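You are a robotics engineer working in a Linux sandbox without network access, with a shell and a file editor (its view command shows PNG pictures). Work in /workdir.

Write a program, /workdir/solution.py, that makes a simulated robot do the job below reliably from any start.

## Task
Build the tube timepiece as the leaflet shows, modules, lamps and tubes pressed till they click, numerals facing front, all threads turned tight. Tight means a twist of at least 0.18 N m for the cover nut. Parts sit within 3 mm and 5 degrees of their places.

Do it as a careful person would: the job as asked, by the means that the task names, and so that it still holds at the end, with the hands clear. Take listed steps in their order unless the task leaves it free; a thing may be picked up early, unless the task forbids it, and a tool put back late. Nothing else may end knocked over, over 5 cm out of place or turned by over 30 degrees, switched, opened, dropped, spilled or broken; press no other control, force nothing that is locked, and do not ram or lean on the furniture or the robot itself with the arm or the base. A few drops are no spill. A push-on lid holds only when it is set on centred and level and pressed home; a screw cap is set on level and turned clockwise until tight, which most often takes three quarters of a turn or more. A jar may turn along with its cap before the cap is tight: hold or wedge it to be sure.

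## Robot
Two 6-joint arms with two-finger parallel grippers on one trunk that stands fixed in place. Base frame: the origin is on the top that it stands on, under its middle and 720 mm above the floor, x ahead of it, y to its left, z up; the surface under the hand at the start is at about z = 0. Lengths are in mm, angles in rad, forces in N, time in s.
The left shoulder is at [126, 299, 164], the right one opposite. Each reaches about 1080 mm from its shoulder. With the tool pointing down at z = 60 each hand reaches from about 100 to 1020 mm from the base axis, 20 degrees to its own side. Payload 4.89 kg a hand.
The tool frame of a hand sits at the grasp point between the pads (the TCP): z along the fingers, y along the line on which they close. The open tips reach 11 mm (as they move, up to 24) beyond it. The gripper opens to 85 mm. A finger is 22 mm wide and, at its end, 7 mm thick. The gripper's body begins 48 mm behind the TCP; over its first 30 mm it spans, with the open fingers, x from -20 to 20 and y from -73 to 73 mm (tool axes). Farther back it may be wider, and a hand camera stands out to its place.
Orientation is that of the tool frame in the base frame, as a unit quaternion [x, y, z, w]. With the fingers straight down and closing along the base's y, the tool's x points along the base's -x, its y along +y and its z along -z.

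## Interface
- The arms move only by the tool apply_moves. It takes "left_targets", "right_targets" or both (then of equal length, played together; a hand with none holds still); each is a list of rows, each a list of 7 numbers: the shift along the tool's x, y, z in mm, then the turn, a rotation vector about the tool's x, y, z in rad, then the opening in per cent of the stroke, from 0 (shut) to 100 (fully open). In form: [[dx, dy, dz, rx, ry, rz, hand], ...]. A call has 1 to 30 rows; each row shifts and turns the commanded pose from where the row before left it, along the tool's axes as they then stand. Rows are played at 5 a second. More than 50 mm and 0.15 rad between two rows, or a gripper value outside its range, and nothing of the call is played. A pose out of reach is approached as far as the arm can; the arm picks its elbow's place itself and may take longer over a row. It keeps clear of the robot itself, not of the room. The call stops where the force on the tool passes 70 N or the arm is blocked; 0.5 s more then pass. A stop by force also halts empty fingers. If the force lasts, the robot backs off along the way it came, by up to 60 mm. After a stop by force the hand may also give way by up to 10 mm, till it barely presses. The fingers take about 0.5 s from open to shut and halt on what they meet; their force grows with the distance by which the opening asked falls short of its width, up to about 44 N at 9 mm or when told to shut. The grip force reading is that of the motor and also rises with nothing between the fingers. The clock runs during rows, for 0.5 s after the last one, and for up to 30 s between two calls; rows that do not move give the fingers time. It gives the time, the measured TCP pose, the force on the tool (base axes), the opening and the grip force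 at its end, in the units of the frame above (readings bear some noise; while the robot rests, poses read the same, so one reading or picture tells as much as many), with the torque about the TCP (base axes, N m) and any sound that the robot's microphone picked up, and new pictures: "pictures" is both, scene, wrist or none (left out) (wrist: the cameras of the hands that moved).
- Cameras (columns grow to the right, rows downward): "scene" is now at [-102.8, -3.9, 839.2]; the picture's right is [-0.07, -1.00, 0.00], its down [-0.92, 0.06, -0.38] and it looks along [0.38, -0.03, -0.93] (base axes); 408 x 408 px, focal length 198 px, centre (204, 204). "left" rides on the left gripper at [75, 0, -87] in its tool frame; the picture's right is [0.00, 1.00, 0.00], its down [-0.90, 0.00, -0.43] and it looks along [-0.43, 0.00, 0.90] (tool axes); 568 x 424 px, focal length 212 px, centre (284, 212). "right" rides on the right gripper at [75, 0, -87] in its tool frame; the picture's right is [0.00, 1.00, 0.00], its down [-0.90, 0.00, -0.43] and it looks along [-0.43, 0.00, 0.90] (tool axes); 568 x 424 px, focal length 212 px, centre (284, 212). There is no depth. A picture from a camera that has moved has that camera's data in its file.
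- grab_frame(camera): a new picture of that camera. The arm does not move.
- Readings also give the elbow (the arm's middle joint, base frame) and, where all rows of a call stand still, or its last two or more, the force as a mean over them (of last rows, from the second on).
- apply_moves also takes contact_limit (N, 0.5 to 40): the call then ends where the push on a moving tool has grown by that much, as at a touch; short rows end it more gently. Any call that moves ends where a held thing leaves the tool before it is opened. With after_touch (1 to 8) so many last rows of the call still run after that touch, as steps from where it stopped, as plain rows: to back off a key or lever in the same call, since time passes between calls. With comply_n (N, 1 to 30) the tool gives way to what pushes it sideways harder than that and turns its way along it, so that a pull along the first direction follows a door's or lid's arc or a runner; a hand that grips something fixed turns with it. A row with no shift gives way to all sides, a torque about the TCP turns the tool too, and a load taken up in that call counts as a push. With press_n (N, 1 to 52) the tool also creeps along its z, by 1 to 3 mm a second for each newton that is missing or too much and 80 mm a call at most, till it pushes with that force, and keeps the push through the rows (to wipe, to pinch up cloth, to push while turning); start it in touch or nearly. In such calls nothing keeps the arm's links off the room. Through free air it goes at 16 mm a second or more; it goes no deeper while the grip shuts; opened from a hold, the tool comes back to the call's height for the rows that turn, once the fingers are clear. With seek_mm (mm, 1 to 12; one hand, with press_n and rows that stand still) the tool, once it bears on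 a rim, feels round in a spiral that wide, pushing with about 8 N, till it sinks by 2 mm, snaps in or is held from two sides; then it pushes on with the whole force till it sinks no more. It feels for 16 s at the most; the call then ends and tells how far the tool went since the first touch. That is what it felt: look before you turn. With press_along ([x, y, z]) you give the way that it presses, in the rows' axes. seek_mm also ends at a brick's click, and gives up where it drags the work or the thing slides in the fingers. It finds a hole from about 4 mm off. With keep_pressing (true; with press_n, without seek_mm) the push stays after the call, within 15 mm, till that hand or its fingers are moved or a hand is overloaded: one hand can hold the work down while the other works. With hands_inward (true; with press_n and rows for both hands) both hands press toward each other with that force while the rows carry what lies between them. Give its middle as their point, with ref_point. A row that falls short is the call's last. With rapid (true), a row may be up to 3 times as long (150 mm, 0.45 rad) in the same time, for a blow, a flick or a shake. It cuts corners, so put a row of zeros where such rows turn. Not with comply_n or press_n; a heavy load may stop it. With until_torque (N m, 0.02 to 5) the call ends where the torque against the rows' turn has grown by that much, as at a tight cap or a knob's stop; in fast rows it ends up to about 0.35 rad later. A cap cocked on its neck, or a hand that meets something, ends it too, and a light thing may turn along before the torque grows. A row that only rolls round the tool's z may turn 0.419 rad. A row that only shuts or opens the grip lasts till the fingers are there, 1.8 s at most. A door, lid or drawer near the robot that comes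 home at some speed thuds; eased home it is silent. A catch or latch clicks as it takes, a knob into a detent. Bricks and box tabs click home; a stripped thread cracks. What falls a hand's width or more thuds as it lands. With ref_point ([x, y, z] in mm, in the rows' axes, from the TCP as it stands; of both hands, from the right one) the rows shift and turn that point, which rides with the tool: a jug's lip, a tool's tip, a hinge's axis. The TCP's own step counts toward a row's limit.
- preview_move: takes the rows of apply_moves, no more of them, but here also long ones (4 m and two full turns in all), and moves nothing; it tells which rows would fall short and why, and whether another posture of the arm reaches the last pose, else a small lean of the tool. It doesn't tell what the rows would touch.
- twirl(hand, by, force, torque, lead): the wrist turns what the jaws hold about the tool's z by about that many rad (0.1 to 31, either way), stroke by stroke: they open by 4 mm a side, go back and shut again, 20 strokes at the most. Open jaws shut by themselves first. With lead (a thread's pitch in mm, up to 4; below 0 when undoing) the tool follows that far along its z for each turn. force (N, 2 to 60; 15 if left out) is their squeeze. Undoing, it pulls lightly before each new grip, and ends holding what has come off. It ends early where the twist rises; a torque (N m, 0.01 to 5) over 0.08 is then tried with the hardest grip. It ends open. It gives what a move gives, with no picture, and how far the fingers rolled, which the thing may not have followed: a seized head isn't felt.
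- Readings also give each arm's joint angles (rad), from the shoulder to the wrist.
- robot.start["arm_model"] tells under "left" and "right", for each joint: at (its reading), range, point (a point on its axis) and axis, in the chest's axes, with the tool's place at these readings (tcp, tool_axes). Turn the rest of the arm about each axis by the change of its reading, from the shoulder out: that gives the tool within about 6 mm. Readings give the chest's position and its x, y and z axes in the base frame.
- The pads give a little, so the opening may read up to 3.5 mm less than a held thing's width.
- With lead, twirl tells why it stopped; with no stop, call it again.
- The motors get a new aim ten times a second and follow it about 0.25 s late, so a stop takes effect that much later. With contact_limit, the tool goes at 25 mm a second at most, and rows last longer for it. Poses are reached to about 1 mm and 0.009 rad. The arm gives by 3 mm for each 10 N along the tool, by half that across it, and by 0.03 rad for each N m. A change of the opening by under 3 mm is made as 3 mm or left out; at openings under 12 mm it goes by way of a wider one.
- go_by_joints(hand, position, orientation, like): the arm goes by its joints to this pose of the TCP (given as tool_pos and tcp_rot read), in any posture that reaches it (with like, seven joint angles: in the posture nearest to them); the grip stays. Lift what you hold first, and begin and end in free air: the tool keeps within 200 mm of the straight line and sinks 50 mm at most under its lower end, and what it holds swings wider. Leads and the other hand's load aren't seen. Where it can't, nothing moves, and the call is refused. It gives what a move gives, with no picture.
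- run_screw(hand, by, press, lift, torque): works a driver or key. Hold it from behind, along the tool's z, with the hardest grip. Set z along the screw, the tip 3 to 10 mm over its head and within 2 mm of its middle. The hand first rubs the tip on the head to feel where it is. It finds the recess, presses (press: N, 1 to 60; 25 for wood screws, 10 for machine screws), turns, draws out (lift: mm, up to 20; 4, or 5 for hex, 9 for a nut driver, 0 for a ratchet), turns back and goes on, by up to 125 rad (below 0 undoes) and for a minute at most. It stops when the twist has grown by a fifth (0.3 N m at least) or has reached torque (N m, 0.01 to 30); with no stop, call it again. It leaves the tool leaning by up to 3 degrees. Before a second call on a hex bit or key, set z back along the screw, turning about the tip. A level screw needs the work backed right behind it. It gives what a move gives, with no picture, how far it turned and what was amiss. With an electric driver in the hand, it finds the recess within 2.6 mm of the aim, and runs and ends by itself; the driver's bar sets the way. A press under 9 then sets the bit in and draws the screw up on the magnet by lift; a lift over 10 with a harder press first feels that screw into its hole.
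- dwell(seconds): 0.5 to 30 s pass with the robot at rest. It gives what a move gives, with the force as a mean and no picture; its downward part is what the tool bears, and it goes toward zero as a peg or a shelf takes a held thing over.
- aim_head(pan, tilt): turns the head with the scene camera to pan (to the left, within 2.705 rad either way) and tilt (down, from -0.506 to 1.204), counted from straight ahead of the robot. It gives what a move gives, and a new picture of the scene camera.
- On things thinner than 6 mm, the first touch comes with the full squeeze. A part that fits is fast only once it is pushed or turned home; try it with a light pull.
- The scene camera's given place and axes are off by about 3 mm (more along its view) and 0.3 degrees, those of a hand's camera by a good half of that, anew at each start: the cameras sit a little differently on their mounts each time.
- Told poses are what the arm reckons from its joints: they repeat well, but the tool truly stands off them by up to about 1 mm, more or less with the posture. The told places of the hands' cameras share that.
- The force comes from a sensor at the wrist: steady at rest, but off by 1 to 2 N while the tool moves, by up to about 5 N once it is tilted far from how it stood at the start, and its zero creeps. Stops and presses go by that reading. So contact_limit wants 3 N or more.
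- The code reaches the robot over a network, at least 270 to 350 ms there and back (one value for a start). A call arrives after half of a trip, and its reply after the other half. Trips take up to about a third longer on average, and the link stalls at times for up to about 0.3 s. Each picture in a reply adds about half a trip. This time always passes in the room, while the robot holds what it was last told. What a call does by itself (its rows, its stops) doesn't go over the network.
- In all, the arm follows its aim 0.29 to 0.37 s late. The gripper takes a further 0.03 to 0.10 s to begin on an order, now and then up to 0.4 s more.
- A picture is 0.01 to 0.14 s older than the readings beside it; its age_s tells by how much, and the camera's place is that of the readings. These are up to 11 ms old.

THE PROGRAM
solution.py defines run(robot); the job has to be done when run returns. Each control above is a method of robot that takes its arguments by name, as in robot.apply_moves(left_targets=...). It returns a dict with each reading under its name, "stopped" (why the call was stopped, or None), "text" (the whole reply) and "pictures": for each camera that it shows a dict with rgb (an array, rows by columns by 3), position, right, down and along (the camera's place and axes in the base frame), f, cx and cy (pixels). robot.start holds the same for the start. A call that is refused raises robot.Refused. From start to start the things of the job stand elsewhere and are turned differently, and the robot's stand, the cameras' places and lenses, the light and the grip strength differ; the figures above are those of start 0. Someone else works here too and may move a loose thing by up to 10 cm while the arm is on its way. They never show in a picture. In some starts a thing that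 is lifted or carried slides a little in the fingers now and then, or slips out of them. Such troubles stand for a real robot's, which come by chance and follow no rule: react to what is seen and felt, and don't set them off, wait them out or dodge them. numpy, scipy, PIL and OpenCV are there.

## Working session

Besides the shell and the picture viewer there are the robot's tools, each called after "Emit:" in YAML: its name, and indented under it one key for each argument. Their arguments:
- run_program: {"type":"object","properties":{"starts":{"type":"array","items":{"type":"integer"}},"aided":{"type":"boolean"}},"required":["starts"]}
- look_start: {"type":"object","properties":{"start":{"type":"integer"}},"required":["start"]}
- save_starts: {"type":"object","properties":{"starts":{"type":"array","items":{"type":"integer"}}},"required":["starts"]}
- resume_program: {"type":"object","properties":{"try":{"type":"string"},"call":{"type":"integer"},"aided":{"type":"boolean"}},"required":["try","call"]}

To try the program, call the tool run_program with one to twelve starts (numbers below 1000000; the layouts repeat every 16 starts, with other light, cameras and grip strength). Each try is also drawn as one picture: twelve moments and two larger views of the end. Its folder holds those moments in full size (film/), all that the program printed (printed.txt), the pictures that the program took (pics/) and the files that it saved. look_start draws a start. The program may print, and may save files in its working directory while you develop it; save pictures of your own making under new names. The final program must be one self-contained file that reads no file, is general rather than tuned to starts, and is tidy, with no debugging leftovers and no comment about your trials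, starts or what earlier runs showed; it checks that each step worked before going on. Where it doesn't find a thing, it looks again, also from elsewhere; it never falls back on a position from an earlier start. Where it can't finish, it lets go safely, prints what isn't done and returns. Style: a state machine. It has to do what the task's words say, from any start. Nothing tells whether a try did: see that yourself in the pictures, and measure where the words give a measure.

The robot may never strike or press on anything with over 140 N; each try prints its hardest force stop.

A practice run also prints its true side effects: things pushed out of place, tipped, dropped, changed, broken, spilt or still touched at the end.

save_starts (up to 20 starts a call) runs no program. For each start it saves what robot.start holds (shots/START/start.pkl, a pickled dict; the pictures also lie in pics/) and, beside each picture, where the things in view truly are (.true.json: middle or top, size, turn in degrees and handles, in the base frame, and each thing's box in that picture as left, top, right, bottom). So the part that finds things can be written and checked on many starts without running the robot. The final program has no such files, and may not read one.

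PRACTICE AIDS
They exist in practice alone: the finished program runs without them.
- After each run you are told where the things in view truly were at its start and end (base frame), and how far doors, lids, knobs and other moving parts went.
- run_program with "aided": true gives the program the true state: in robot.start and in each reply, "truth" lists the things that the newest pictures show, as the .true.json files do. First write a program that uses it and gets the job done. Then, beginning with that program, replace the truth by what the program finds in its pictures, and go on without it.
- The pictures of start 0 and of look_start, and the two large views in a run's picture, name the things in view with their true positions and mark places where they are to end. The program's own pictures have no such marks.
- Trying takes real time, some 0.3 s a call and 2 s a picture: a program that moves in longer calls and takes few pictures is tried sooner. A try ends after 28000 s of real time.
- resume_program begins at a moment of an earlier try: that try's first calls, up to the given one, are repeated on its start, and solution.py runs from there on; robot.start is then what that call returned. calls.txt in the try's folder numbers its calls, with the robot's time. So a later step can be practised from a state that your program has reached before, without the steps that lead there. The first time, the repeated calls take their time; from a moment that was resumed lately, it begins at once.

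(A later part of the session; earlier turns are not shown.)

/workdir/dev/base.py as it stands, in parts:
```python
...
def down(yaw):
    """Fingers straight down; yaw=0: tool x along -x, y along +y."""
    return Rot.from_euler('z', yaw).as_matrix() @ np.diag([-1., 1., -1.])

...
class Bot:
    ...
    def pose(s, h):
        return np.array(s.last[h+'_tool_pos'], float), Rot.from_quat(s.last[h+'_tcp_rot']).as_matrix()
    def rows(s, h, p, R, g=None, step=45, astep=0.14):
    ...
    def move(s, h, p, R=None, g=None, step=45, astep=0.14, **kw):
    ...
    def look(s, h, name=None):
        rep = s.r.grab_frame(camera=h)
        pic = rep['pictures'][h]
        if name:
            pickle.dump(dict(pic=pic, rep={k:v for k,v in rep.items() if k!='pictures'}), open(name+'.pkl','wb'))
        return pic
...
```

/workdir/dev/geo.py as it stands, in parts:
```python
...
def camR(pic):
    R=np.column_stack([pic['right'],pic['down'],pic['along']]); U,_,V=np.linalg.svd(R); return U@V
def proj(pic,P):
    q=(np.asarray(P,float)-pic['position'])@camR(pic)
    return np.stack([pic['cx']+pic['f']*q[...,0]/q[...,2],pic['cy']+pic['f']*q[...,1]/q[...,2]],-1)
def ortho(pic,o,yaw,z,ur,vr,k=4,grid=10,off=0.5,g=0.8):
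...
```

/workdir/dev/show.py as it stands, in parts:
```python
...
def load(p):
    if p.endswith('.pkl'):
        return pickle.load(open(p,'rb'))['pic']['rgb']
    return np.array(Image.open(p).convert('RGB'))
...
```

```bash
cd /workdir; cat > dev/e6.py <<'EOF'
import json,re
def run(robot):
    b = Bot(robot)
    def prev(h,pts,g):
        p0,R0=b.pose(h); rows=[]; P=[p0]
        for p,R in pts:
            p=np.array(p,float); P.append(p)
            rows.append([*map(float,R0.T@(p-p0)),*map(float,Rot.from_matrix(R0.T@R).as_rotvec()),g]); p0,R0=p,R
        t=robot.preview_move(**{h+'_targets':rows})['text']
        m=re.search(r'\(row (\d+): (.*?); short by ([\d.]+) mm and ([\d.]+)',t)
        if not m: return 'ok'
        k=int(m[1]); p=P[k]+(P[k-1]-P[k])/np.linalg.norm(P[k-1]-P[k])*float(m[3])
        return '%d:%d,%d%s'%(k,np.hypot(p[0]-60,abs(p[1])-420),p[2],m[2][-4:] if 'body' not in m[2] else '')
    Ry=lambda a: Rot.from_euler('y',a,degrees=True).as_matrix()
    Rz=lambda a: Rot.from_euler('z',a,degrees=True).as_matrix()
    b.move('right',[350,-300,300],down(0))
    b.move('left',[350,350,350],down(0))
    for nm,(pan,tilt) in dict(l=(1.2,0.5),bl=(2.3,0.5),r=(-1.2,0.5),br=(-2.3,0.5)).items():
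        pickle.dump(dict(pic=robot.aim_head(pan=pan,tilt=tilt)['pictures']['scene']),open('head_'+nm+'.pkl','wb'))
    B=np.array([60,-420,0.])
    for g,act in ((100,100),(40,100),(40,40),(0,0)):
        b.move('right',b.pose('right')[0],down(0),g=act)
        for az in (0,60):
            o=[]
            for t in (15,30,45,60,75):
                R=Rz(az)@Ry(t)@down(0); u=Rz(az)@[1,0,0]
                o.append(prev('right',[(B+u*330+[0,0,150],R),(B+u*330+[0,0,10],R),(B+u*50+[0,0,10],R)],g))
            print('own',g,act,az,o)
    b.move('right',b.pose('right')[0],down(0),g=40)
    for sw in (-40,-20,20,40):
        o=[]
        for t in (30,45,60,75):
            R=Rz(sw)@Ry(t)@down(0); u=np.array([1,0,0.])
            o.append(prev('right',[(B+u*330+[0,0,150],R),(B+u*330+[0,0,10],R),(B+u*50+[0,0,10],R)],40))
        print('swing',sw,o)
EOF
cat dev/base.py dev/kin0.py dev/e6.py | sed 's/^        print(h, .at.*$//' > solution.py
```

```text
(no output)
```

Emit:
run_program:
  starts: [9]

```text
start 9: the program ran to its end; ended at 43 s after 67 calls; force stops 0; side effects: none; picture: runs/009_start9/film.png
truly, at the start (base frame, mm): clock plinth middle [171.0, -100.0, 26.0], turned 63.0 degrees; clock cover middle [402.0, 20.0, 14.0], turned -90.0 degrees; supply module middle [405.0, -338.0, 17.0], turned -90.0 degrees; controller module middle [405.0, -268.0, 16.0], turned -90.0 degrees; timekeeper module middle [405.0, -190.0, 16.0], turned -90.0 degrees; cover nut middle [349.0, -331.0, 8.0], turned -14.0 degrees; cover nut middle [331.0, -206.0, 8.0], turned -64.0 degrees; digit tube middle [316.0, 226.0, 39.0], turned -58.0 degrees; dot lamp middle [331.0, 178.0, 29.0], turned -73.0 degrees; leaflet middle [541.0, 395.0, 133.0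], turned 90.0 degrees; hood nut middle [725.0, 296.0, 125.0], turned 90.0 degrees; leaflet middle [539.0, -50.0, 133.0], turned -90.0 degrees; inlet hood middle [725.0, 230.0, 127.0], turned 90.0 degrees; fleece cassette middle [725.0, 230.0, 100.0], turned 90.0 degrees; new cassette middle [725.0, 230.0, 80.0], turned 90.0 degrees; hood nut middle [725.0, 164.0, 125.0], turned 90.0 degrees
truly, at the end (base frame, mm): clock plinth middle [171.0, -100.0, 26.0], turned 63.0 degrees; cover spacer middle [254.0, 100.0, 6.0], turned -76.0 degrees; cover spacer middle [312.0, 65.0, 6.0], turned -127.0 degrees; clock cover middle [402.0, 20.0, 14.0], turned -90.0 degrees; supply module middle [405.0, -338.0, 17.0], turned -90.0 degrees; controller module middle [405.0, -268.0, 16.0], turned -90.0 degrees; timekeeper module middle [405.0, -190.0, 16.0], turned -90.0 degrees; cover nut middle [349.0, -331.0, 8.0], turned -14.0 degrees; cover nut middle [331.0, -206.0, 8.0], turned -64.0 degrees; dot lamp middle [331.0, 178.0, 29.0], turned -73.0 degrees; module holder middle [405.0, -265.0, 7.0], turned -90.0 degrees; leaflet middle [541.0, 395.0, 133.0], turned 90.0 degrees; leaflet middle [541.0, -490.0, 133.0], turned 90.0 degrees; tube holder middle [284.0, 242.0, 7.0], turned -73.0 degrees; leaflet middle [539.0, -50.0, 133.0], turned -90.0 degrees; cover rest middle [402.0, 20.0, 6.0], turned -90.0 degrees
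own 100 100 0 ['3:189,10', '3:124,10', '3:87,10', '3:72,10', '3:60,10']
own 100 100 60 ['3:189,10', '3:123,10', '3:87,10', '3:69,10', '3:62,10']
own 40 100 0 ['3:189,10', '3:124,10', '3:87,10', '3:72,10', '3:60,10']
own 40 100 60 ['3:189,10', '3:123,10', '3:87,10', '3:69,10', '3:62,10']
own 40 40 0 ['3:189,10', '3:123,10', '3:98,10', '3:89,10', '3:75,10']
own 40 40 60 ['3:189,10', '3:123,10', '3:97,10', '3:89,10', '3:75,10']
own 0 0 0 ['3:189,10', '3:123,10', '3:100,10', '3:92,10', '3:75,10']
own 0 0 60 ['3:189,10', '3:123,10', '3:100,10', '3:92,10', '3:76,10']
swing -40 ['3:170,10', '3:130,10', '3:107,10', '3:88,10']
swing -20 ['3:142,10', '3:105,10', '3:98,10', '3:79,10']
swing 20 ['3:132,10', '3:95,10', '3:86,10', '3:70,10']
swing 40 ['3:154,10', '3:107,10', '3:101,10', '3:85,10']
```

```bash
cd /workdir; R=runs/009_start9; python3 dev/show.py a $R/head_l.pkl $R/head_bl.pkl $R/head_r.pkl $R/head_br.pkl -s 1.4 -c 2 -g 0.8
```

```text
(no output)
```

View /workdir/view/a.png

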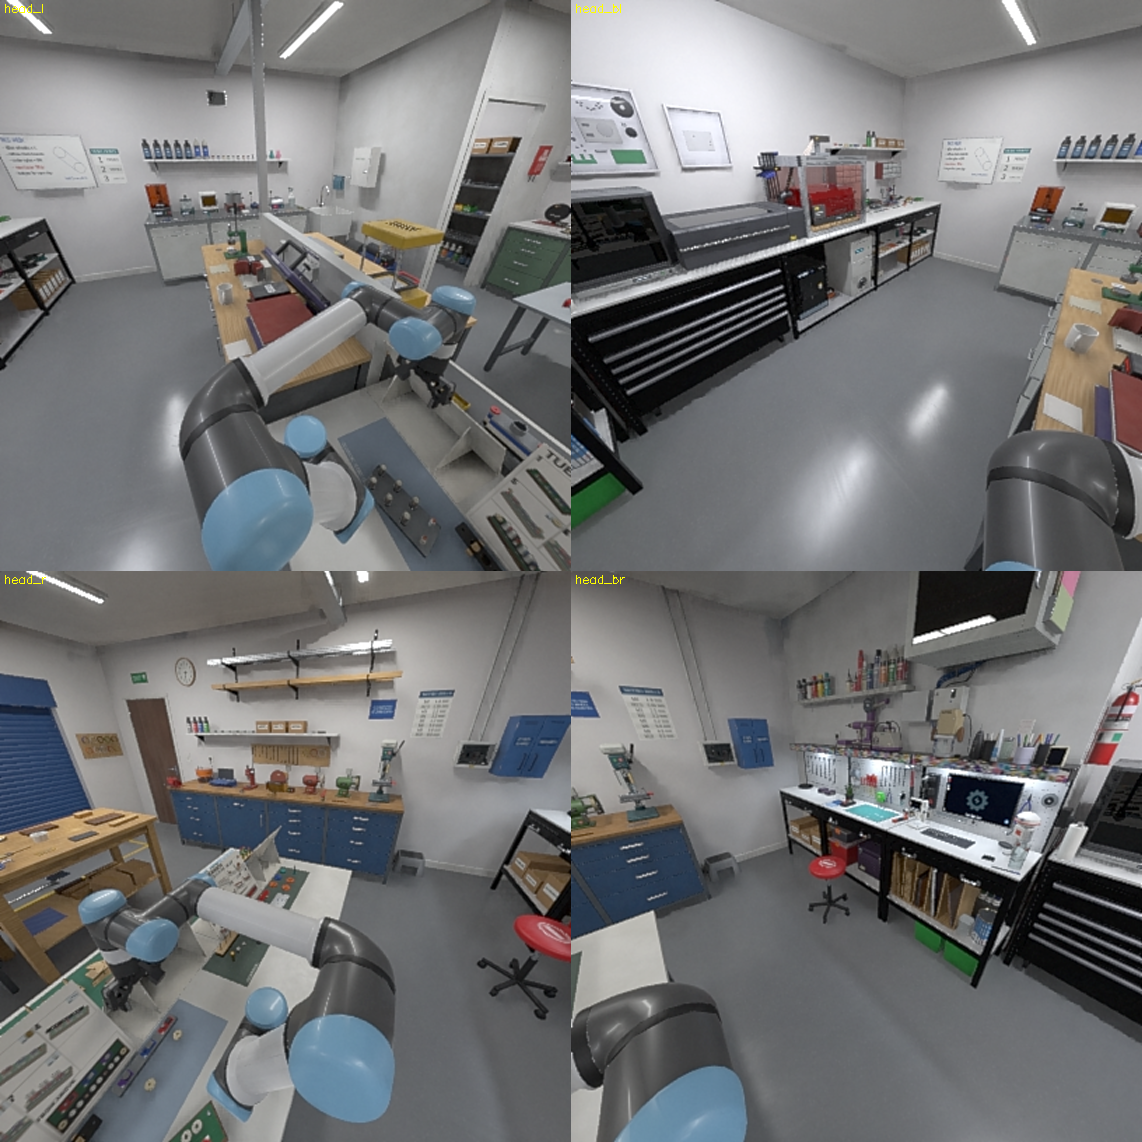

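```bash
cd /workdir; cat > dev/e7.py <<'EOF'
def run(robot):
    b = Bot(robot)
    Ry=lambda a: Rot.from_euler('y',a,degrees=True).as_matrix()
    Rz=lambda a: Rot.from_euler('z',a,degrees=True).as_matrix()
    def err(h,p,R):
        p1,R1=b.pose(h); return list((p1-p).round(1))+list((Rot.from_matrix(R1@R.T).as_rotvec()*1000).round())
    def show(t,h,p,R): print(t,' '.join('%5.1f'%x for x in err(h,p,R)),b.last['time_s'])
    def raw(h,rows,**kw): b.last=robot.apply_moves(**{h+'_targets':rows},**kw)
    h='right'
    b.move(h,[300,0,280],down(0))
    for p,R in (([200,80,120.],down(0)),([250,-50,100.],down(1))):
        p=np.array(p)
        b.move(h,p,R); show('move',h,p,R)
        raw(h,[[0]*6+[100]]); show('zero',h,p,R)
        raw(h,[[0]*6+[100]]*3); show('zero',h,p,R)
        for k in range(3):
            b.move(h,p,R); show('corr',h,p,R)
        for k in range(4):
            raw(h,[[0,0,2,0,0,0,100]]*2); p=p-[0,0,4]; show('down',h,p,R)
        for k in range(4):
            raw(h,[[0.25,0,0,0,0,0,100]]); p=p+R[:,0]*.25; show('x.25',h,p,R)
        for k in range(4):
            raw(h,[[-0.25,0,0,0,0,0,100]]); p=p-R[:,0]*.25; show('x-.25',h,p,R)
    k=0
    for z in (90,140):
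      for yaw in (-34,11,56,101,146,-79):
        b.move(h,[200,87,z],down(np.radians(yaw))); b.look(h,'cal%02d'%k); k+=1
    for yaw,t in ((-34,25),(56,25),(-34,-25)):
        b.move(h,[200,87,130],Rz(yaw)@Ry(t)@down(0)); b.look(h,'cal%02d'%k); k+=1
    for p in ([250,150,100],[150,20,100]):
        b.move(h,p,down(-.6)); b.look(h,'cal%02d'%k); k+=1
    b.move(h,[300,-300,250],down(0))
    h='left'
    b.move(h,[300,150,300],down(0))
    for z in (90,140):
      for yaw in (-124,-79,-34,11,56,101):
        b.move(h,[200,87,z],down(np.radians(yaw))); b.look(h,'cal%02d'%k); k+=1
EOF
cat dev/base.py dev/kin0.py dev/e7.py | sed 's/^        print(h, .at.*$//' > solution.py
```

```text
(no output)
```

Emit:
run_program:
  starts: [0]

```text
start 0: the program ran to its end; ended at 145 s after 97 calls; force stops 0; side effects: none; picture: runs/010_start0/film.png
truly, at the start (base frame, mm): clock plinth middle [188.0, 87.0, 26.0], turned -124.0 degrees; cover spacer middle [312.0, -278.0, 6.0], turned 169.0 degrees; clock cover middle [374.0, 40.0, 14.0], turned -92.0 degrees; controller module middle [405.0, -255.0, 16.0], turned -92.0 degrees; timekeeper module middle [408.0, -178.0, 16.0], turned -92.0 degrees; cover nut middle [310.0, -215.0, 8.0], turned 75.0 degrees; digit tube middle [307.0, 423.0, 39.0], turned -91.0 degrees; digit tube middle [359.0, 422.0, 39.0], turned -56.0 degrees; digit tube middle [306.0, 373.0, 39.0], turned -111.0 degrees; digit tube middle [358.0, 372.0, 39.0], turned -81.0 degrees; digit tube middle [305.0, 323.0, 39.0], turned -131.0 degrees; digit tube middle [357.0, 322.0, 39.0], turned -76.0 degrees; dot lamp middle [304.0, 273.0, 29.0], turned -91.0 degrees; dot lamp middle [356.0, 272.0, 29.0], turned -91.0 degrees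; leaflet middle [539.0, -50.0, 133.0], turned -90.0 degrees; cover rest middle [374.0, 40.0, 6.0], turned -92.0 degrees
truly, at the end (base frame, mm): clock plinth middle [188.0, 87.0, 26.0], turned -124.0 degrees; cover spacer middle [312.0, -278.0, 6.0], turned 169.0 degrees; cover spacer middle [289.0, -324.0, 6.0], turned -17.0 degrees; clock cover middle [374.0, 40.0, 14.0], turned -92.0 degrees; supply module middle [257.0, -478.0, 10.0], turned 91.0 degrees; controller module middle [405.0, -255.0, 16.0], turned -92.0 degrees; timekeeper module middle [408.0, -178.0, 16.0], turned -92.0 degrees; cover nut middle [242.0, -156.0, 8.0], turned -41.0 degrees; cover nut middle [310.0, -215.0, 8.0], turned 75.0 degrees; digit tube middle [307.0, 423.0, 39.0], turned -91.0 degrees; digit tube middle [306.0, 373.0, 39.0], turned -111.0 degrees; digit tube middle [305.0, 323.0, 39.0], turned -131.0 degrees; dot lamp middle [356.0, 272.0, 29.0], turned -91.0 degrees; cover rest middle [374.0, 40.0, 6.0], turned -92.0 degrees; module holder middle [405.0, -252.0, 7.0], turned -92.0 degrees; tube holder middle [331.0, 348.0, 7.0], turned -91.0 degrees
move  -1.1  -0.9   0.1  -2.0  -2.0   0.0 3.8
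zero  -0.7  -0.9   0.4   0.0   0.0   0.0 4.9
zero  -0.7  -0.9   0.4   0.0   0.0   0.0 6.5
corr   0.4   0.2   0.4   0.0   0.0   0.0 7.7
corr   0.3   0.0  -0.6   0.0   0.0   0.0 8.8
corr  -0.5   0.1   0.4   0.0   0.0   0.0 10.0
down  -0.5   0.2   0.2   0.0   0.0   0.0 11.4
down  -0.8   0.2   0.6   0.0   0.0   0.0 12.8
down  -0.7   0.4   0.5   0.0   0.0   0.0 14.3
down  -0.7   0.5   0.4   0.0   0.0   0.0 15.6
x.25  -0.4   0.4   0.5   0.0   0.0   0.0 16.8
x.25  -0.2   0.4   0.4   0.0   0.0   0.0 18.0
x.25   0.1   0.4   0.4   0.0   0.0   0.0 19.1
x.25  -0.7   0.2   0.4   0.0   0.0   0.0 20.3
x-.25  -0.8   0.2   0.4   0.0   0.0   0.0 21.5
x-.25  -1.0   0.2   0.4   0.0   0.0   0.0 22.8
x-.25  -0.2   0.1   0.3   0.0   0.0   0.0 24.0
x-.25  -0.5   0.1   0.3   0.0   0.0   0.0 25.1
move  -0.1  -0.1   0.4   2.0   1.0  -1.0 27.8
zero  -0.2  -0.1   0.4   1.0  -2.0  -3.0 28.9
zero  -0.2  -0.1   0.4   1.0  -2.0  -3.0 30.5
corr  -0.2  -0.1   0.4   1.0  10.0   6.0 31.7
corr  -0.3   0.2  -0.8   0.0   0.0  -3.0 32.8
corr   0.9   0.1   0.2   1.0  -2.0  -3.0 34.1
down   1.0   0.0   0.1   1.0  -2.0  -3.0 35.5
down   1.1   0.2   0.2   1.0  -2.0  -3.0 36.9
down   0.9   0.1   0.0   0.0   0.0  -3.0 38.4
down   0.8   0.3   0.6   1.0  -2.0  -3.0 39.8
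x.25   0.8   0.4   0.5   1.0  -2.0  -3.0 41.1
x.25   1.0   0.6   0.5   1.0  -2.0  -3.0 42.3
x.25   1.0  -0.1   0.1   1.0  -2.0  -3.0 43.5
x.25   1.2   0.1   0.2   1.0  -2.0  -3.0 44.7
x-.25   1.1  -0.1   0.2   1.0  -2.0  -3.0 45.8
x-.25   1.0  -0.3   0.2   1.0  -2.0  -3.0 47.0
x-.25   1.1   0.3   0.5   1.0  -2.0  -3.0 48.2
x-.25   0.9   0.1   0.5   1.0  -2.0  -3.0 49.3
```

```bash
cd /workdir; cat > dev/e8.py <<'EOF'
def run(robot):
    b = Bot(robot)
    def raw(h,rows,**kw): b.last=robot.apply_moves(**{h+'_targets':rows},**kw)
    h='right'
    b.move(h,[300,0,280],down(0))
    b.move(h,[215,87,80],down(0))
    k=0
    for d in [(0,0,0)]+[(.2,0,0)]*10+[(-.2,0,0)]*10+[(0,.2,0)]*8+[(0,-.2,0)]*8:
        raw(h,[[*d,0,0,0,100]],pictures='wrist')
        pickle.dump(dict(pic=b.last['pictures'][h],rep={a:v for a,v in b.last.items() if a!='pictures'},d=d),open('st%02d.pkl'%k,'wb')); k+=1
    print(b.last.keys())
EOF
cat dev/base.py dev/kin0.py dev/e8.py | sed 's/^        print(h, .at.*$//' > solution.py
```

```text
(no output)
```

Emit:
run_program:
  starts: [0]

```text
start 0: the program ran to its end; ended at 54 s after 39 calls; force stops 0; side effects: none; picture: runs/011_start0/film.png
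truly, at the start (base frame, mm): clock plinth middle [188.0, 87.0, 26.0], turned -124.0 degrees; cover spacer middle [312.0, -278.0, 6.0], turned 169.0 degrees; clock cover middle [374.0, 40.0, 14.0], turned -92.0 degrees; controller module middle [405.0, -255.0, 16.0], turned -92.0 degrees; timekeeper module middle [408.0, -178.0, 16.0], turned -92.0 degrees; cover nut middle [310.0, -215.0, 8.0], turned 75.0 degrees; digit tube middle [307.0, 423.0, 39.0], turned -91.0 degrees; digit tube middle [359.0, 422.0, 39.0], turned -56.0 degrees; digit tube middle [306.0, 373.0, 39.0], turned -111.0 degrees; digit tube middle [358.0, 372.0, 39.0], turned -81.0 degrees; digit tube middle [305.0, 323.0, 39.0], turned -131.0 degrees; digit tube middle [357.0, 322.0, 39.0], turned -76.0 degrees; dot lamp middle [304.0, 273.0, 29.0], turned -91.0 degrees; dot lamp middle [356.0, 272.0, 29.0], turned -91.0 degrees; leaflet middle [539.0, -50.0, 133.0], turned -90.0 degrees; cover rest middle [374.0, 40.0, 6.0], turned -92.0 degrees
truly, at the end (base frame, mm): clock plinth middle [188.0, 87.0, 26.0], turned -124.0 degrees; clock cover middle [374.0, 40.0, 14.0], turned -92.0 degrees; supply module middle [257.0, -478.0, 10.0], turned 91.0 degrees; controller module middle [405.0, -255.0, 16.0], turned -92.0 degrees; timekeeper module middle [408.0, -178.0, 16.0], turned -92.0 degrees; cover nut middle [242.0, -156.0, 8.0], turned -41.0 degrees; cover nut middle [310.0, -215.0, 8.0], turned 75.0 degrees; digit tube middle [307.0, 423.0, 39.0], turned -91.0 degrees; digit tube middle [359.0, 422.0, 39.0], turned -56.0 degrees; digit tube middle [306.0, 373.0, 39.0], turned -111.0 degrees; digit tube middle [358.0, 372.0, 39.0], turned -81.0 degrees; digit tube middle [305.0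, 323.0, 39.0], turned -131.0 degrees; digit tube middle [357.0, 322.0, 39.0], turned -76.0 degrees; dot lamp middle [304.0, 273.0, 29.0], turned -91.0 degrees; dot lamp middle [356.0, 272.0, 29.0], turned -91.0 degrees; cover rest middle [374.0, 40.0, 6.0], turned -92.0 degrees
dict_keys(['stopped', 'text', 'time_s', 'left_tool_pos', 'left_tcp_rot', 'left_ft_force', 'left_torque', 'left_finger_gap', 'left_gripper_force', 'left_joint angles', 'left_elbow', 'right_tool_pos', 'right_tcp_rot', 'right_ft_force', 'right_torque', 'right_finger_gap', 'right_gripper_force', 'right_joint angles', 'right_elbow', "right joints allow a turn about the tool's z of", 'chest position', 'chest axes', 'head pan, tilt', 'pictures'])
```

```bash
cd /workdir; python3 - <<'EOF'
import sys; sys.path.insert(0,'dev')
from geo import *
import glob
F=sorted(glob.glob('runs/011_start0/st*.pkl')); D=[pickle.load(open(f,'rb')) for f in F]
p0=D[0]['pic']; cmd=np.zeros(3)
def O(pic):
    q=dict(p0); q['rgb']=pic['rgb']
    return ortho(q,(210,87),0,36,(-30,30),(-35,35),4,0).astype(np.float32).mean(2)
A=O(p0)
for d in D:
    cmd+=np.array(d['d'])*[-1,1,-1]
    W=np.eye(2,3,dtype=np.float32); cv2.findTransformECC(A,O(d['pic']),W,cv2.MOTION_TRANSLATION)
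    p=d['pic']; pt=np.array([210,87,36.]); 
    # shift that the told camera predicts
    px=proj(p,pt); r=camR(p0)@np.array([(px[0]-284)/p0['f'],(px[1]-212)/p0['f'],1]); x=p0['position']+r*(36-p0['position'][2])/r[2]
    print(cmd[:2].round(1),'told',np.round(np.array(d['rep']['right_tool_pos'])-D[0]['rep']['right_tool_pos'],1),'camtold',(pt-x)[:2].round(2),'seen',(np.array([-W[0,2],W[1,2]])/4).round(2),np.round(np.degrees(d['rep']['right_joint angles']),1)[[0,1,3,4,5,6]])
EOF
```

```text
[0. 0.] told [0. 0. 0.] camtold [ 0. -0.] seen [-0. -0.] [ 58.4  15.4 114.6 130.   90.   58.4]
[-0.2  0. ] told [0. 0. 0.] camtold [ 0.   -0.01] seen [-0.01  0.  ] [ 58.4  15.4 114.6 130.   90.   58.4]
[-0.4  0. ] told [0. 0. 0.] camtold [-0.02 -0.01] seen [-0.02 -0.  ] [ 58.4  15.4 114.6 130.   90.   58.4]
[-0.6  0. ] told [-1.   0.2  0.2] camtold [-0.69 -0.35] seen [-1.01  0.04] [ 58.5  15.3 114.7 130.   90.   58.5]
[-0.8  0. ] told [-1.   0.2  0.2] camtold [-0.72 -0.36] seen [-1.03  0.02] [ 58.5  15.3 114.7 130.   90.   58.5]
[-1.  0.] told [-1.   0.2  0.2] camtold [-0.72 -0.36] seen [-1.04  0.02] [ 58.5  15.3 114.7 130.   90.   58.5]
[-1.2  0. ] told [-1.   0.2  0.2] camtold [-0.71 -0.36] seen [-1.03  0.03] [ 58.5  15.3 114.7 130.   90.   58.5]
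[-1.4  0. ] told [-1.   0.2  0.2] camtold [-0.71 -0.35] seen [-1.03  0.05] [ 58.5  15.3 114.7 130.   90.   58.5]
[-1.6  0. ] told [-1.7  0.2  0.2] camtold [-1.72 -0.24] seen [-1.99  0.1 ] [ 58.6  15.3 114.7 130.1  90.   58.6]
[-1.8  0. ] told [-1.8  0.2  0.3] camtold [-1.68 -0.23] seen [-2.01  0.1 ] [ 58.6  15.3 114.7 130.1  90.   58.6]
[-2.  0.] told [-1.8  0.2  0.2] camtold [-1.86 -0.24] seen [-2.03  0.09] [ 58.6  15.3 114.7 130.   90.   58.6]
[-1.8  0. ] told [-1.8  0.2  0.2] camtold [-1.75 -0.24] seen [-2.02  0.09] [ 58.6  15.3 114.7 130.1  90.   58.6]
[-1.6  0. ] told [-1.8  0.2  0.2] camtold [-1.74 -0.24] seen [-2.01  0.1 ] [ 58.6  15.3 114.7 130.1  90.   58.6]
[-1.4  0. ] told [-1.8  0.2  0.2] camtold [-1.75 -0.24] seen [-2.02  0.09] [ 58.6  15.3 114.7 130.   90.   58.6]
[-1.2  0. ] told [-0.9  0.2  1. ] camtold [-0.45  0.07] seen [-0.73  0.1 ] [ 58.5  15.2 114.6 129.9  90.   58.5]
[-1.  0.] told [-1.1  0.2  0.8] camtold [-0.64  0.07] seen [-0.96  0.07] [ 58.5  15.3 114.7 129.9  90.   58.5]
[-0.8  0. ] told [-1.1  0.2  0.8] camtold [-0.65  0.07] seen [-0.96  0.07] [ 58.5  15.3 114.7 129.9  90.   58.5]
[-0.6  0. ] told [-1.1  0.2  0.8] camtold [-0.65  0.06] seen [-0.97  0.06] [ 58.5  15.3 114.7 129.9  90.   58.5]
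[-0.4  0. ] told [0.  0.1 0.9] camtold [ 0.56 -0.23] seen [0.02 0.  ] [ 58.4  15.3 114.6 129.9  90.   58.4]
[-0.2  0. ] told [0.  0.1 0.9] camtold [ 0.57 -0.23] seen [0.01 0.  ] [ 58.4  15.3 114.6 129.9  90.   58.4]
[-0.  0.] told [0.  0.1 0.9] camtold [ 0.57 -0.23] seen [0.02 0.01] [ 58.4  15.3 114.6 129.9  90.   58.4]
[-0.   0.2] told [-0.1  0.1  0.9] camtold [ 0.56 -0.23] seen [ 0. -0.] [ 58.4  15.3 114.6 129.9  90.   58.4]
[-0.   0.4] told [-0.1  0.1  0.9] camtold [ 0.56 -0.23] seen [ 0.01 -0.  ] [ 58.4  15.3 114.6 129.9  90.   58.4]
[-0.   0.6] told [-0.3  1.   0.5] camtold [0.06 0.87] seen [0.04 1.  ] [ 58.5  15.4 114.5 129.9  90.   58.5]
[-0.   0.8] told [-0.3  1.   0.6] camtold [0.11 0.89] seen [0.08 1.01] [ 58.5  15.4 114.5 129.9  90.   58.5]
[-0.  1.] told [-0.3  0.9  0.5] camtold [0.06 0.89] seen [0.06 1.  ] [ 58.5  15.4 114.5 129.9  90.   58.5]
[-0.   1.2] told [-0.3  0.9  0.5] camtold [0.07 0.89] seen [0.08 1.  ] [ 58.5  15.4 114.5 129.9  90.   58.5]
[-0.   1.4] told [-0.3  1.   0.6] camtold [0.13 0.89] seen [0.08 1.02] [ 58.5  15.4 114.5 129.9  90.   58.5]
[-0.   1.6] told [-0.2  2.1  0.6] camtold [0.46 1.74] seen [0.13 2.  ] [ 58.5  15.5 114.3 129.8  90.   58.5]
[-0.   1.4] told [-0.2  2.   0.6] camtold [0.47 1.76] seen [0.14 2.  ] [ 58.5  15.5 114.3 129.9  90.   58.5]
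[-0.   1.2] told [-0.2  1.2  0.6] camtold [0.2 0.7] seen [0.05 0.97] [ 58.5  15.4 114.5 129.9  90.   58.5]
[-0.  1.] told [-0.2  1.2  0.6] camtold [0.18 0.68] seen [0.03 0.97] [ 58.5  15.4 114.5 129.9  90.   58.5]
[-0.   0.8] told [-0.2  1.2  0.6] camtold [0.18 0.68] seen [0.02 0.98] [ 58.5  15.4 114.5 129.9  90.   58.5]
[-0.   0.6] told [-0.2  1.2  0.6] camtold [0.18 0.68] seen [0.03 0.99] [ 58.5  15.4 114.5 129.9  90.   58.5]
[-0.   0.4] told [-0.2  1.2  0.6] camtold [0.2  0.68] seen [0.03 1.  ] [ 58.5  15.4 114.5 129.9  90.   58.5]
[-0.   0.2] told [-0.4  0.   0.7] camtold [ 0.44 -0.19] seen [-0.04 -0.01] [ 58.4  15.3 114.6 130.   90.   58.4]
[-0.  0.] told [-0.4  0.   0.7] camtold [ 0.42 -0.22] seen [-0.05 -0.02] [ 58.4  15.3 114.6 130.   90.   58.4]
```

```bash
cd /workdir; cat > dev/e9.py <<'EOF'
def run(robot):
    b = Bot(robot)
    def raw(h,rows,**kw): b.last=robot.apply_moves(**{h+'_targets':rows},**kw)
    h='right'
    b.move(h,[300,0,280],down(0))
    R=down(np.radians(30.2))
    b.last=robot.go_by_joints(hand=h,position=[170.0,33.0,90.0],orientation=Rot.from_matrix(R).as_quat().tolist())
    print(b.pose(h)[0])
    k=0
    for d in [(0,0,0,0,0,0)]+[(.3,0,0,0,0,0)]*10+[(0,0,0,0,0,.003)]*8+[(0,0,0,0,.003,0)]*8:
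        raw(h,[[*d,100]],pictures='wrist')
        pickle.dump(dict(pic=b.last['pictures'][h],rep={a:v for a,v in b.last.items() if a!='pictures'},d=d),open('st%02d.pkl'%k,'wb')); k+=1
    b.move(h,[250,-100,150],down(0))
    b.move(h,[335,-234,55],down(0)); b.look(h,'m0')
    b.move(h,[320,-250,55],down(-1.57)); b.look(h,'m1')
    b.move(h,[320,-220,55],down(1.57)); b.look(h,'m2')
    b.move(h,[350,-360,55],down(0)); b.look(h,'m3')
    b.move(h,[355,-483,55],down(0)); b.look(h,'m4')
    b.move(h,[330,-483,55],down(1.3)); b.look(h,'m5')
EOF
cat dev/base.py dev/kin0.py dev/e9.py | sed 's/^        print(h, .at.*$//' > solution.py
```

```text
(no output)
```

Emit:
run_program:
  starts: [8]

```text
start 8: the program ran to its end; ended at 63 s after 42 calls; force stops 0; side effects: none; picture: runs/012_start8/film.png
truly, at the start (base frame, mm): clock plinth middle [142.0, 33.0, 26.0], turned 102.0 degrees; clock cover middle [332.0, 13.0, 14.0], turned -87.0 degrees; supply module middle [355.0, -483.0, 13.0], turned -69.0 degrees; controller module middle [348.0, -360.0, 16.0], turned -86.0 degrees; timekeeper module middle [320.0, -234.0, 8.0], turned -134.0 degrees; cover nut middle [271.0, -322.0, 8.0], turned 87.0 degrees; digit tube middle [279.0, 373.0, 39.0], turned -85.0 degrees; digit tube middle [331.0, 378.0, 39.0], turned -50.0 degrees; digit tube middle [283.0, 323.0, 39.0], turned -105.0 degrees; digit tube middle [335.0, 328.0, 39.0], turned -75.0 degrees; digit tube middle [288.0, 274.0, 39.0], turned -125.0 degrees; digit tube middle [340.0, 278.0, 39.0], turned -70.0 degrees; dot lamp middle [292.0, 224.0, 29.0], turned -85.0 degrees; dot lamp middle [344.0, 228.0, 29.0], turned -85.0 degrees; leaflet middle [492.0, -540.0, 133.0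], turned 90.0 degrees; leaflet middle [491.0, 345.0, 133.0], turned 90.0 degrees
truly, at the end (base frame, mm): clock plinth middle [142.0, 33.0, 26.0], turned 102.0 degrees; cover spacer middle [183.0, -453.0, 6.0], turned -172.0 degrees; cover spacer middle [140.0, -305.0, 6.0], turned 21.0 degrees; clock cover middle [332.0, 13.0, 14.0], turned -87.0 degrees; supply module middle [355.0, -483.0, 13.0], turned -69.0 degrees; controller module middle [348.0, -360.0, 16.0], turned -86.0 degrees; timekeeper module middle [320.0, -234.0, 8.0], turned -134.0 degrees; cover nut middle [271.0, -322.0, 8.0], turned 87.0 degrees; cover nut middle [148.0, -372.0, 8.0], turned 102.0 degrees; digit tube middle [279.0, 373.0, 39.0], turned -85.0 degrees; digit tube middle [331.0, 378.0, 39.0], turned -50.0 degrees; digit tube middle [283.0, 323.0, 39.0], turned -105.0 degrees; digit tube middle [335.0, 328.0, 39.0], turned -75.0 degrees; digit tube middle [288.0, 274.0, 39.0], turned -125.0 degrees; digit tube middle [340.0, 278.0, 39.0], turned -70.0 degrees; dot lamp middle [292.0, 224.0, 29.0], turned -85.0 degrees
[169.7  33.5  90.3]
```

```bash
cd /workdir; python3 - <<'EOF'
import sys; sys.path.insert(0,'dev')
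from geo import *
import glob
F=sorted(glob.glob('runs/012_start8/st*.pkl')); D=[pickle.load(open(f,'rb')) for f in F]
p0=D[0]['pic']; cmd=np.zeros(6)
def O(pic):
    q=dict(p0); q['rgb']=pic['rgb']
    return ortho(q,(150,33),0,36,(-35,35),(-35,35),4,0).astype(np.float32).mean(2)
A=O(p0)
for d in D:
    cmd+=np.array(d['d'])
    W=np.eye(2,3,dtype=np.float32); cv2.findTransformECC(A,O(d['pic']),W,cv2.MOTION_EUCLIDEAN)
    t=W@[140,140,1]-140
    print((cmd[0]*np.array([-.864,-.503])).round(2),np.degrees(cmd[4:]).round(2),'told',d['rep']['right_tool_pos'],'seen',(np.array([-t[0],t[1]])/4).round(2),np.degrees(W[1,0]).round(2))
EOF
R=runs/012_start8; python3 dev/show.py a $R/m?.pkl -s 2.6 -r --crop 180,80,390,260 -c 3 -g 0.8
```

```text
[-0. -0.] [0. 0.] told [170.1, 33.5, 90.1] seen [0. 0.] 0.0
[-0.26 -0.15] [0. 0.] told [170.1, 33.5, 90.1] seen [-0.01 -0.02] 0.0
[-0.52 -0.3 ] [0. 0.] told [169.1, 32.4, 90.2] seen [-1.13 -0.85] 0.03
[-0.78 -0.45] [0. 0.] told [169.2, 32.4, 90.2] seen [-1.12 -0.87] 0.01
[-1.04 -0.6 ] [0. 0.] told [169.2, 32.4, 90.2] seen [-1.14 -0.88] 0.03
[-1.3  -0.75] [0. 0.] told [169.1, 32.4, 90.2] seen [-1.14 -0.89] 0.02
[-1.56 -0.91] [0. 0.] told [168.1, 32.4, 90.1] seen [-2.13 -0.76] 0.03
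[-1.81 -1.06] [0. 0.] told [168.1, 31.7, 90.2] seen [-2.26 -1.73] 0.05
[-2.07 -1.21] [0. 0.] told [168.1, 31.7, 90.2] seen [-2.24 -1.75] 0.05
[-2.33 -1.36] [0. 0.] told [168.1, 31.7, 90.2] seen [-2.25 -1.75] 0.05
[-2.59 -1.51] [0. 0.] told [167.1, 31.7, 90.0] seen [-3.23 -1.62] 0.08
[-2.59 -1.51] [0.   0.17] told [167.0, 31.7, 90.1] seen [-3.26 -1.61] 0.06
[-2.59 -1.51] [0.   0.34] told [167.0, 31.7, 90.1] seen [-3.24 -1.61] 0.06
[-2.59 -1.51] [0.   0.52] told [167.0, 31.7, 90.1] seen [-3.24 -1.61] 0.07
[-2.59 -1.51] [0.   0.69] told [167.0, 31.7, 90.0] seen [-3.26 -1.44] -0.44
[-2.59 -1.51] [0.   0.86] told [167.0, 31.7, 90.0] seen [-3.27 -1.43] -0.44
[-2.59 -1.51] [0.   1.03] told [167.0, 31.7, 90.0] seen [-3.27 -1.45] -0.44
[-2.59 -1.51] [0.  1.2] told [167.0, 31.7, 90.0] seen [-3.29 -1.27] -0.96
[-2.59 -1.51] [0.   1.38] told [167.0, 31.7, 90.0] seen [-3.28 -1.28] -0.94
[-2.59 -1.51] [0.17 1.38] told [167.0, 31.7, 90.0] seen [-3.3 -1.3] -0.94
[-2.59 -1.51] [0.34 1.38] told [167.0, 31.7, 90.0] seen [-3.38 -1.81] -0.78
[-2.59 -1.51] [0.52 1.38] told [167.0, 31.8, 89.9] seen [-3.82 -1.69] -0.83
[-2.59 -1.51] [0.69 1.38] told [167.1, 31.8, 90.0] seen [-3.72 -1.66] -0.82
[-2.59 -1.51] [0.86 1.38] told [167.1, 31.8, 90.0] seen [-3.73 -1.67] -0.83
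[-2.59 -1.51] [1.03 1.38] told [167.2, 31.9, 89.9] seen [-4.13 -2.03] -0.76
[-2.59 -1.51] [1.2  1.38] told [167.2, 31.9, 90.0] seen [-4.15 -2.01] -0.76
[-2.59 -1.51] [1.38 1.38] told [167.2, 31.9, 90.0] seen [-4.15 -2.02] -0.77
```

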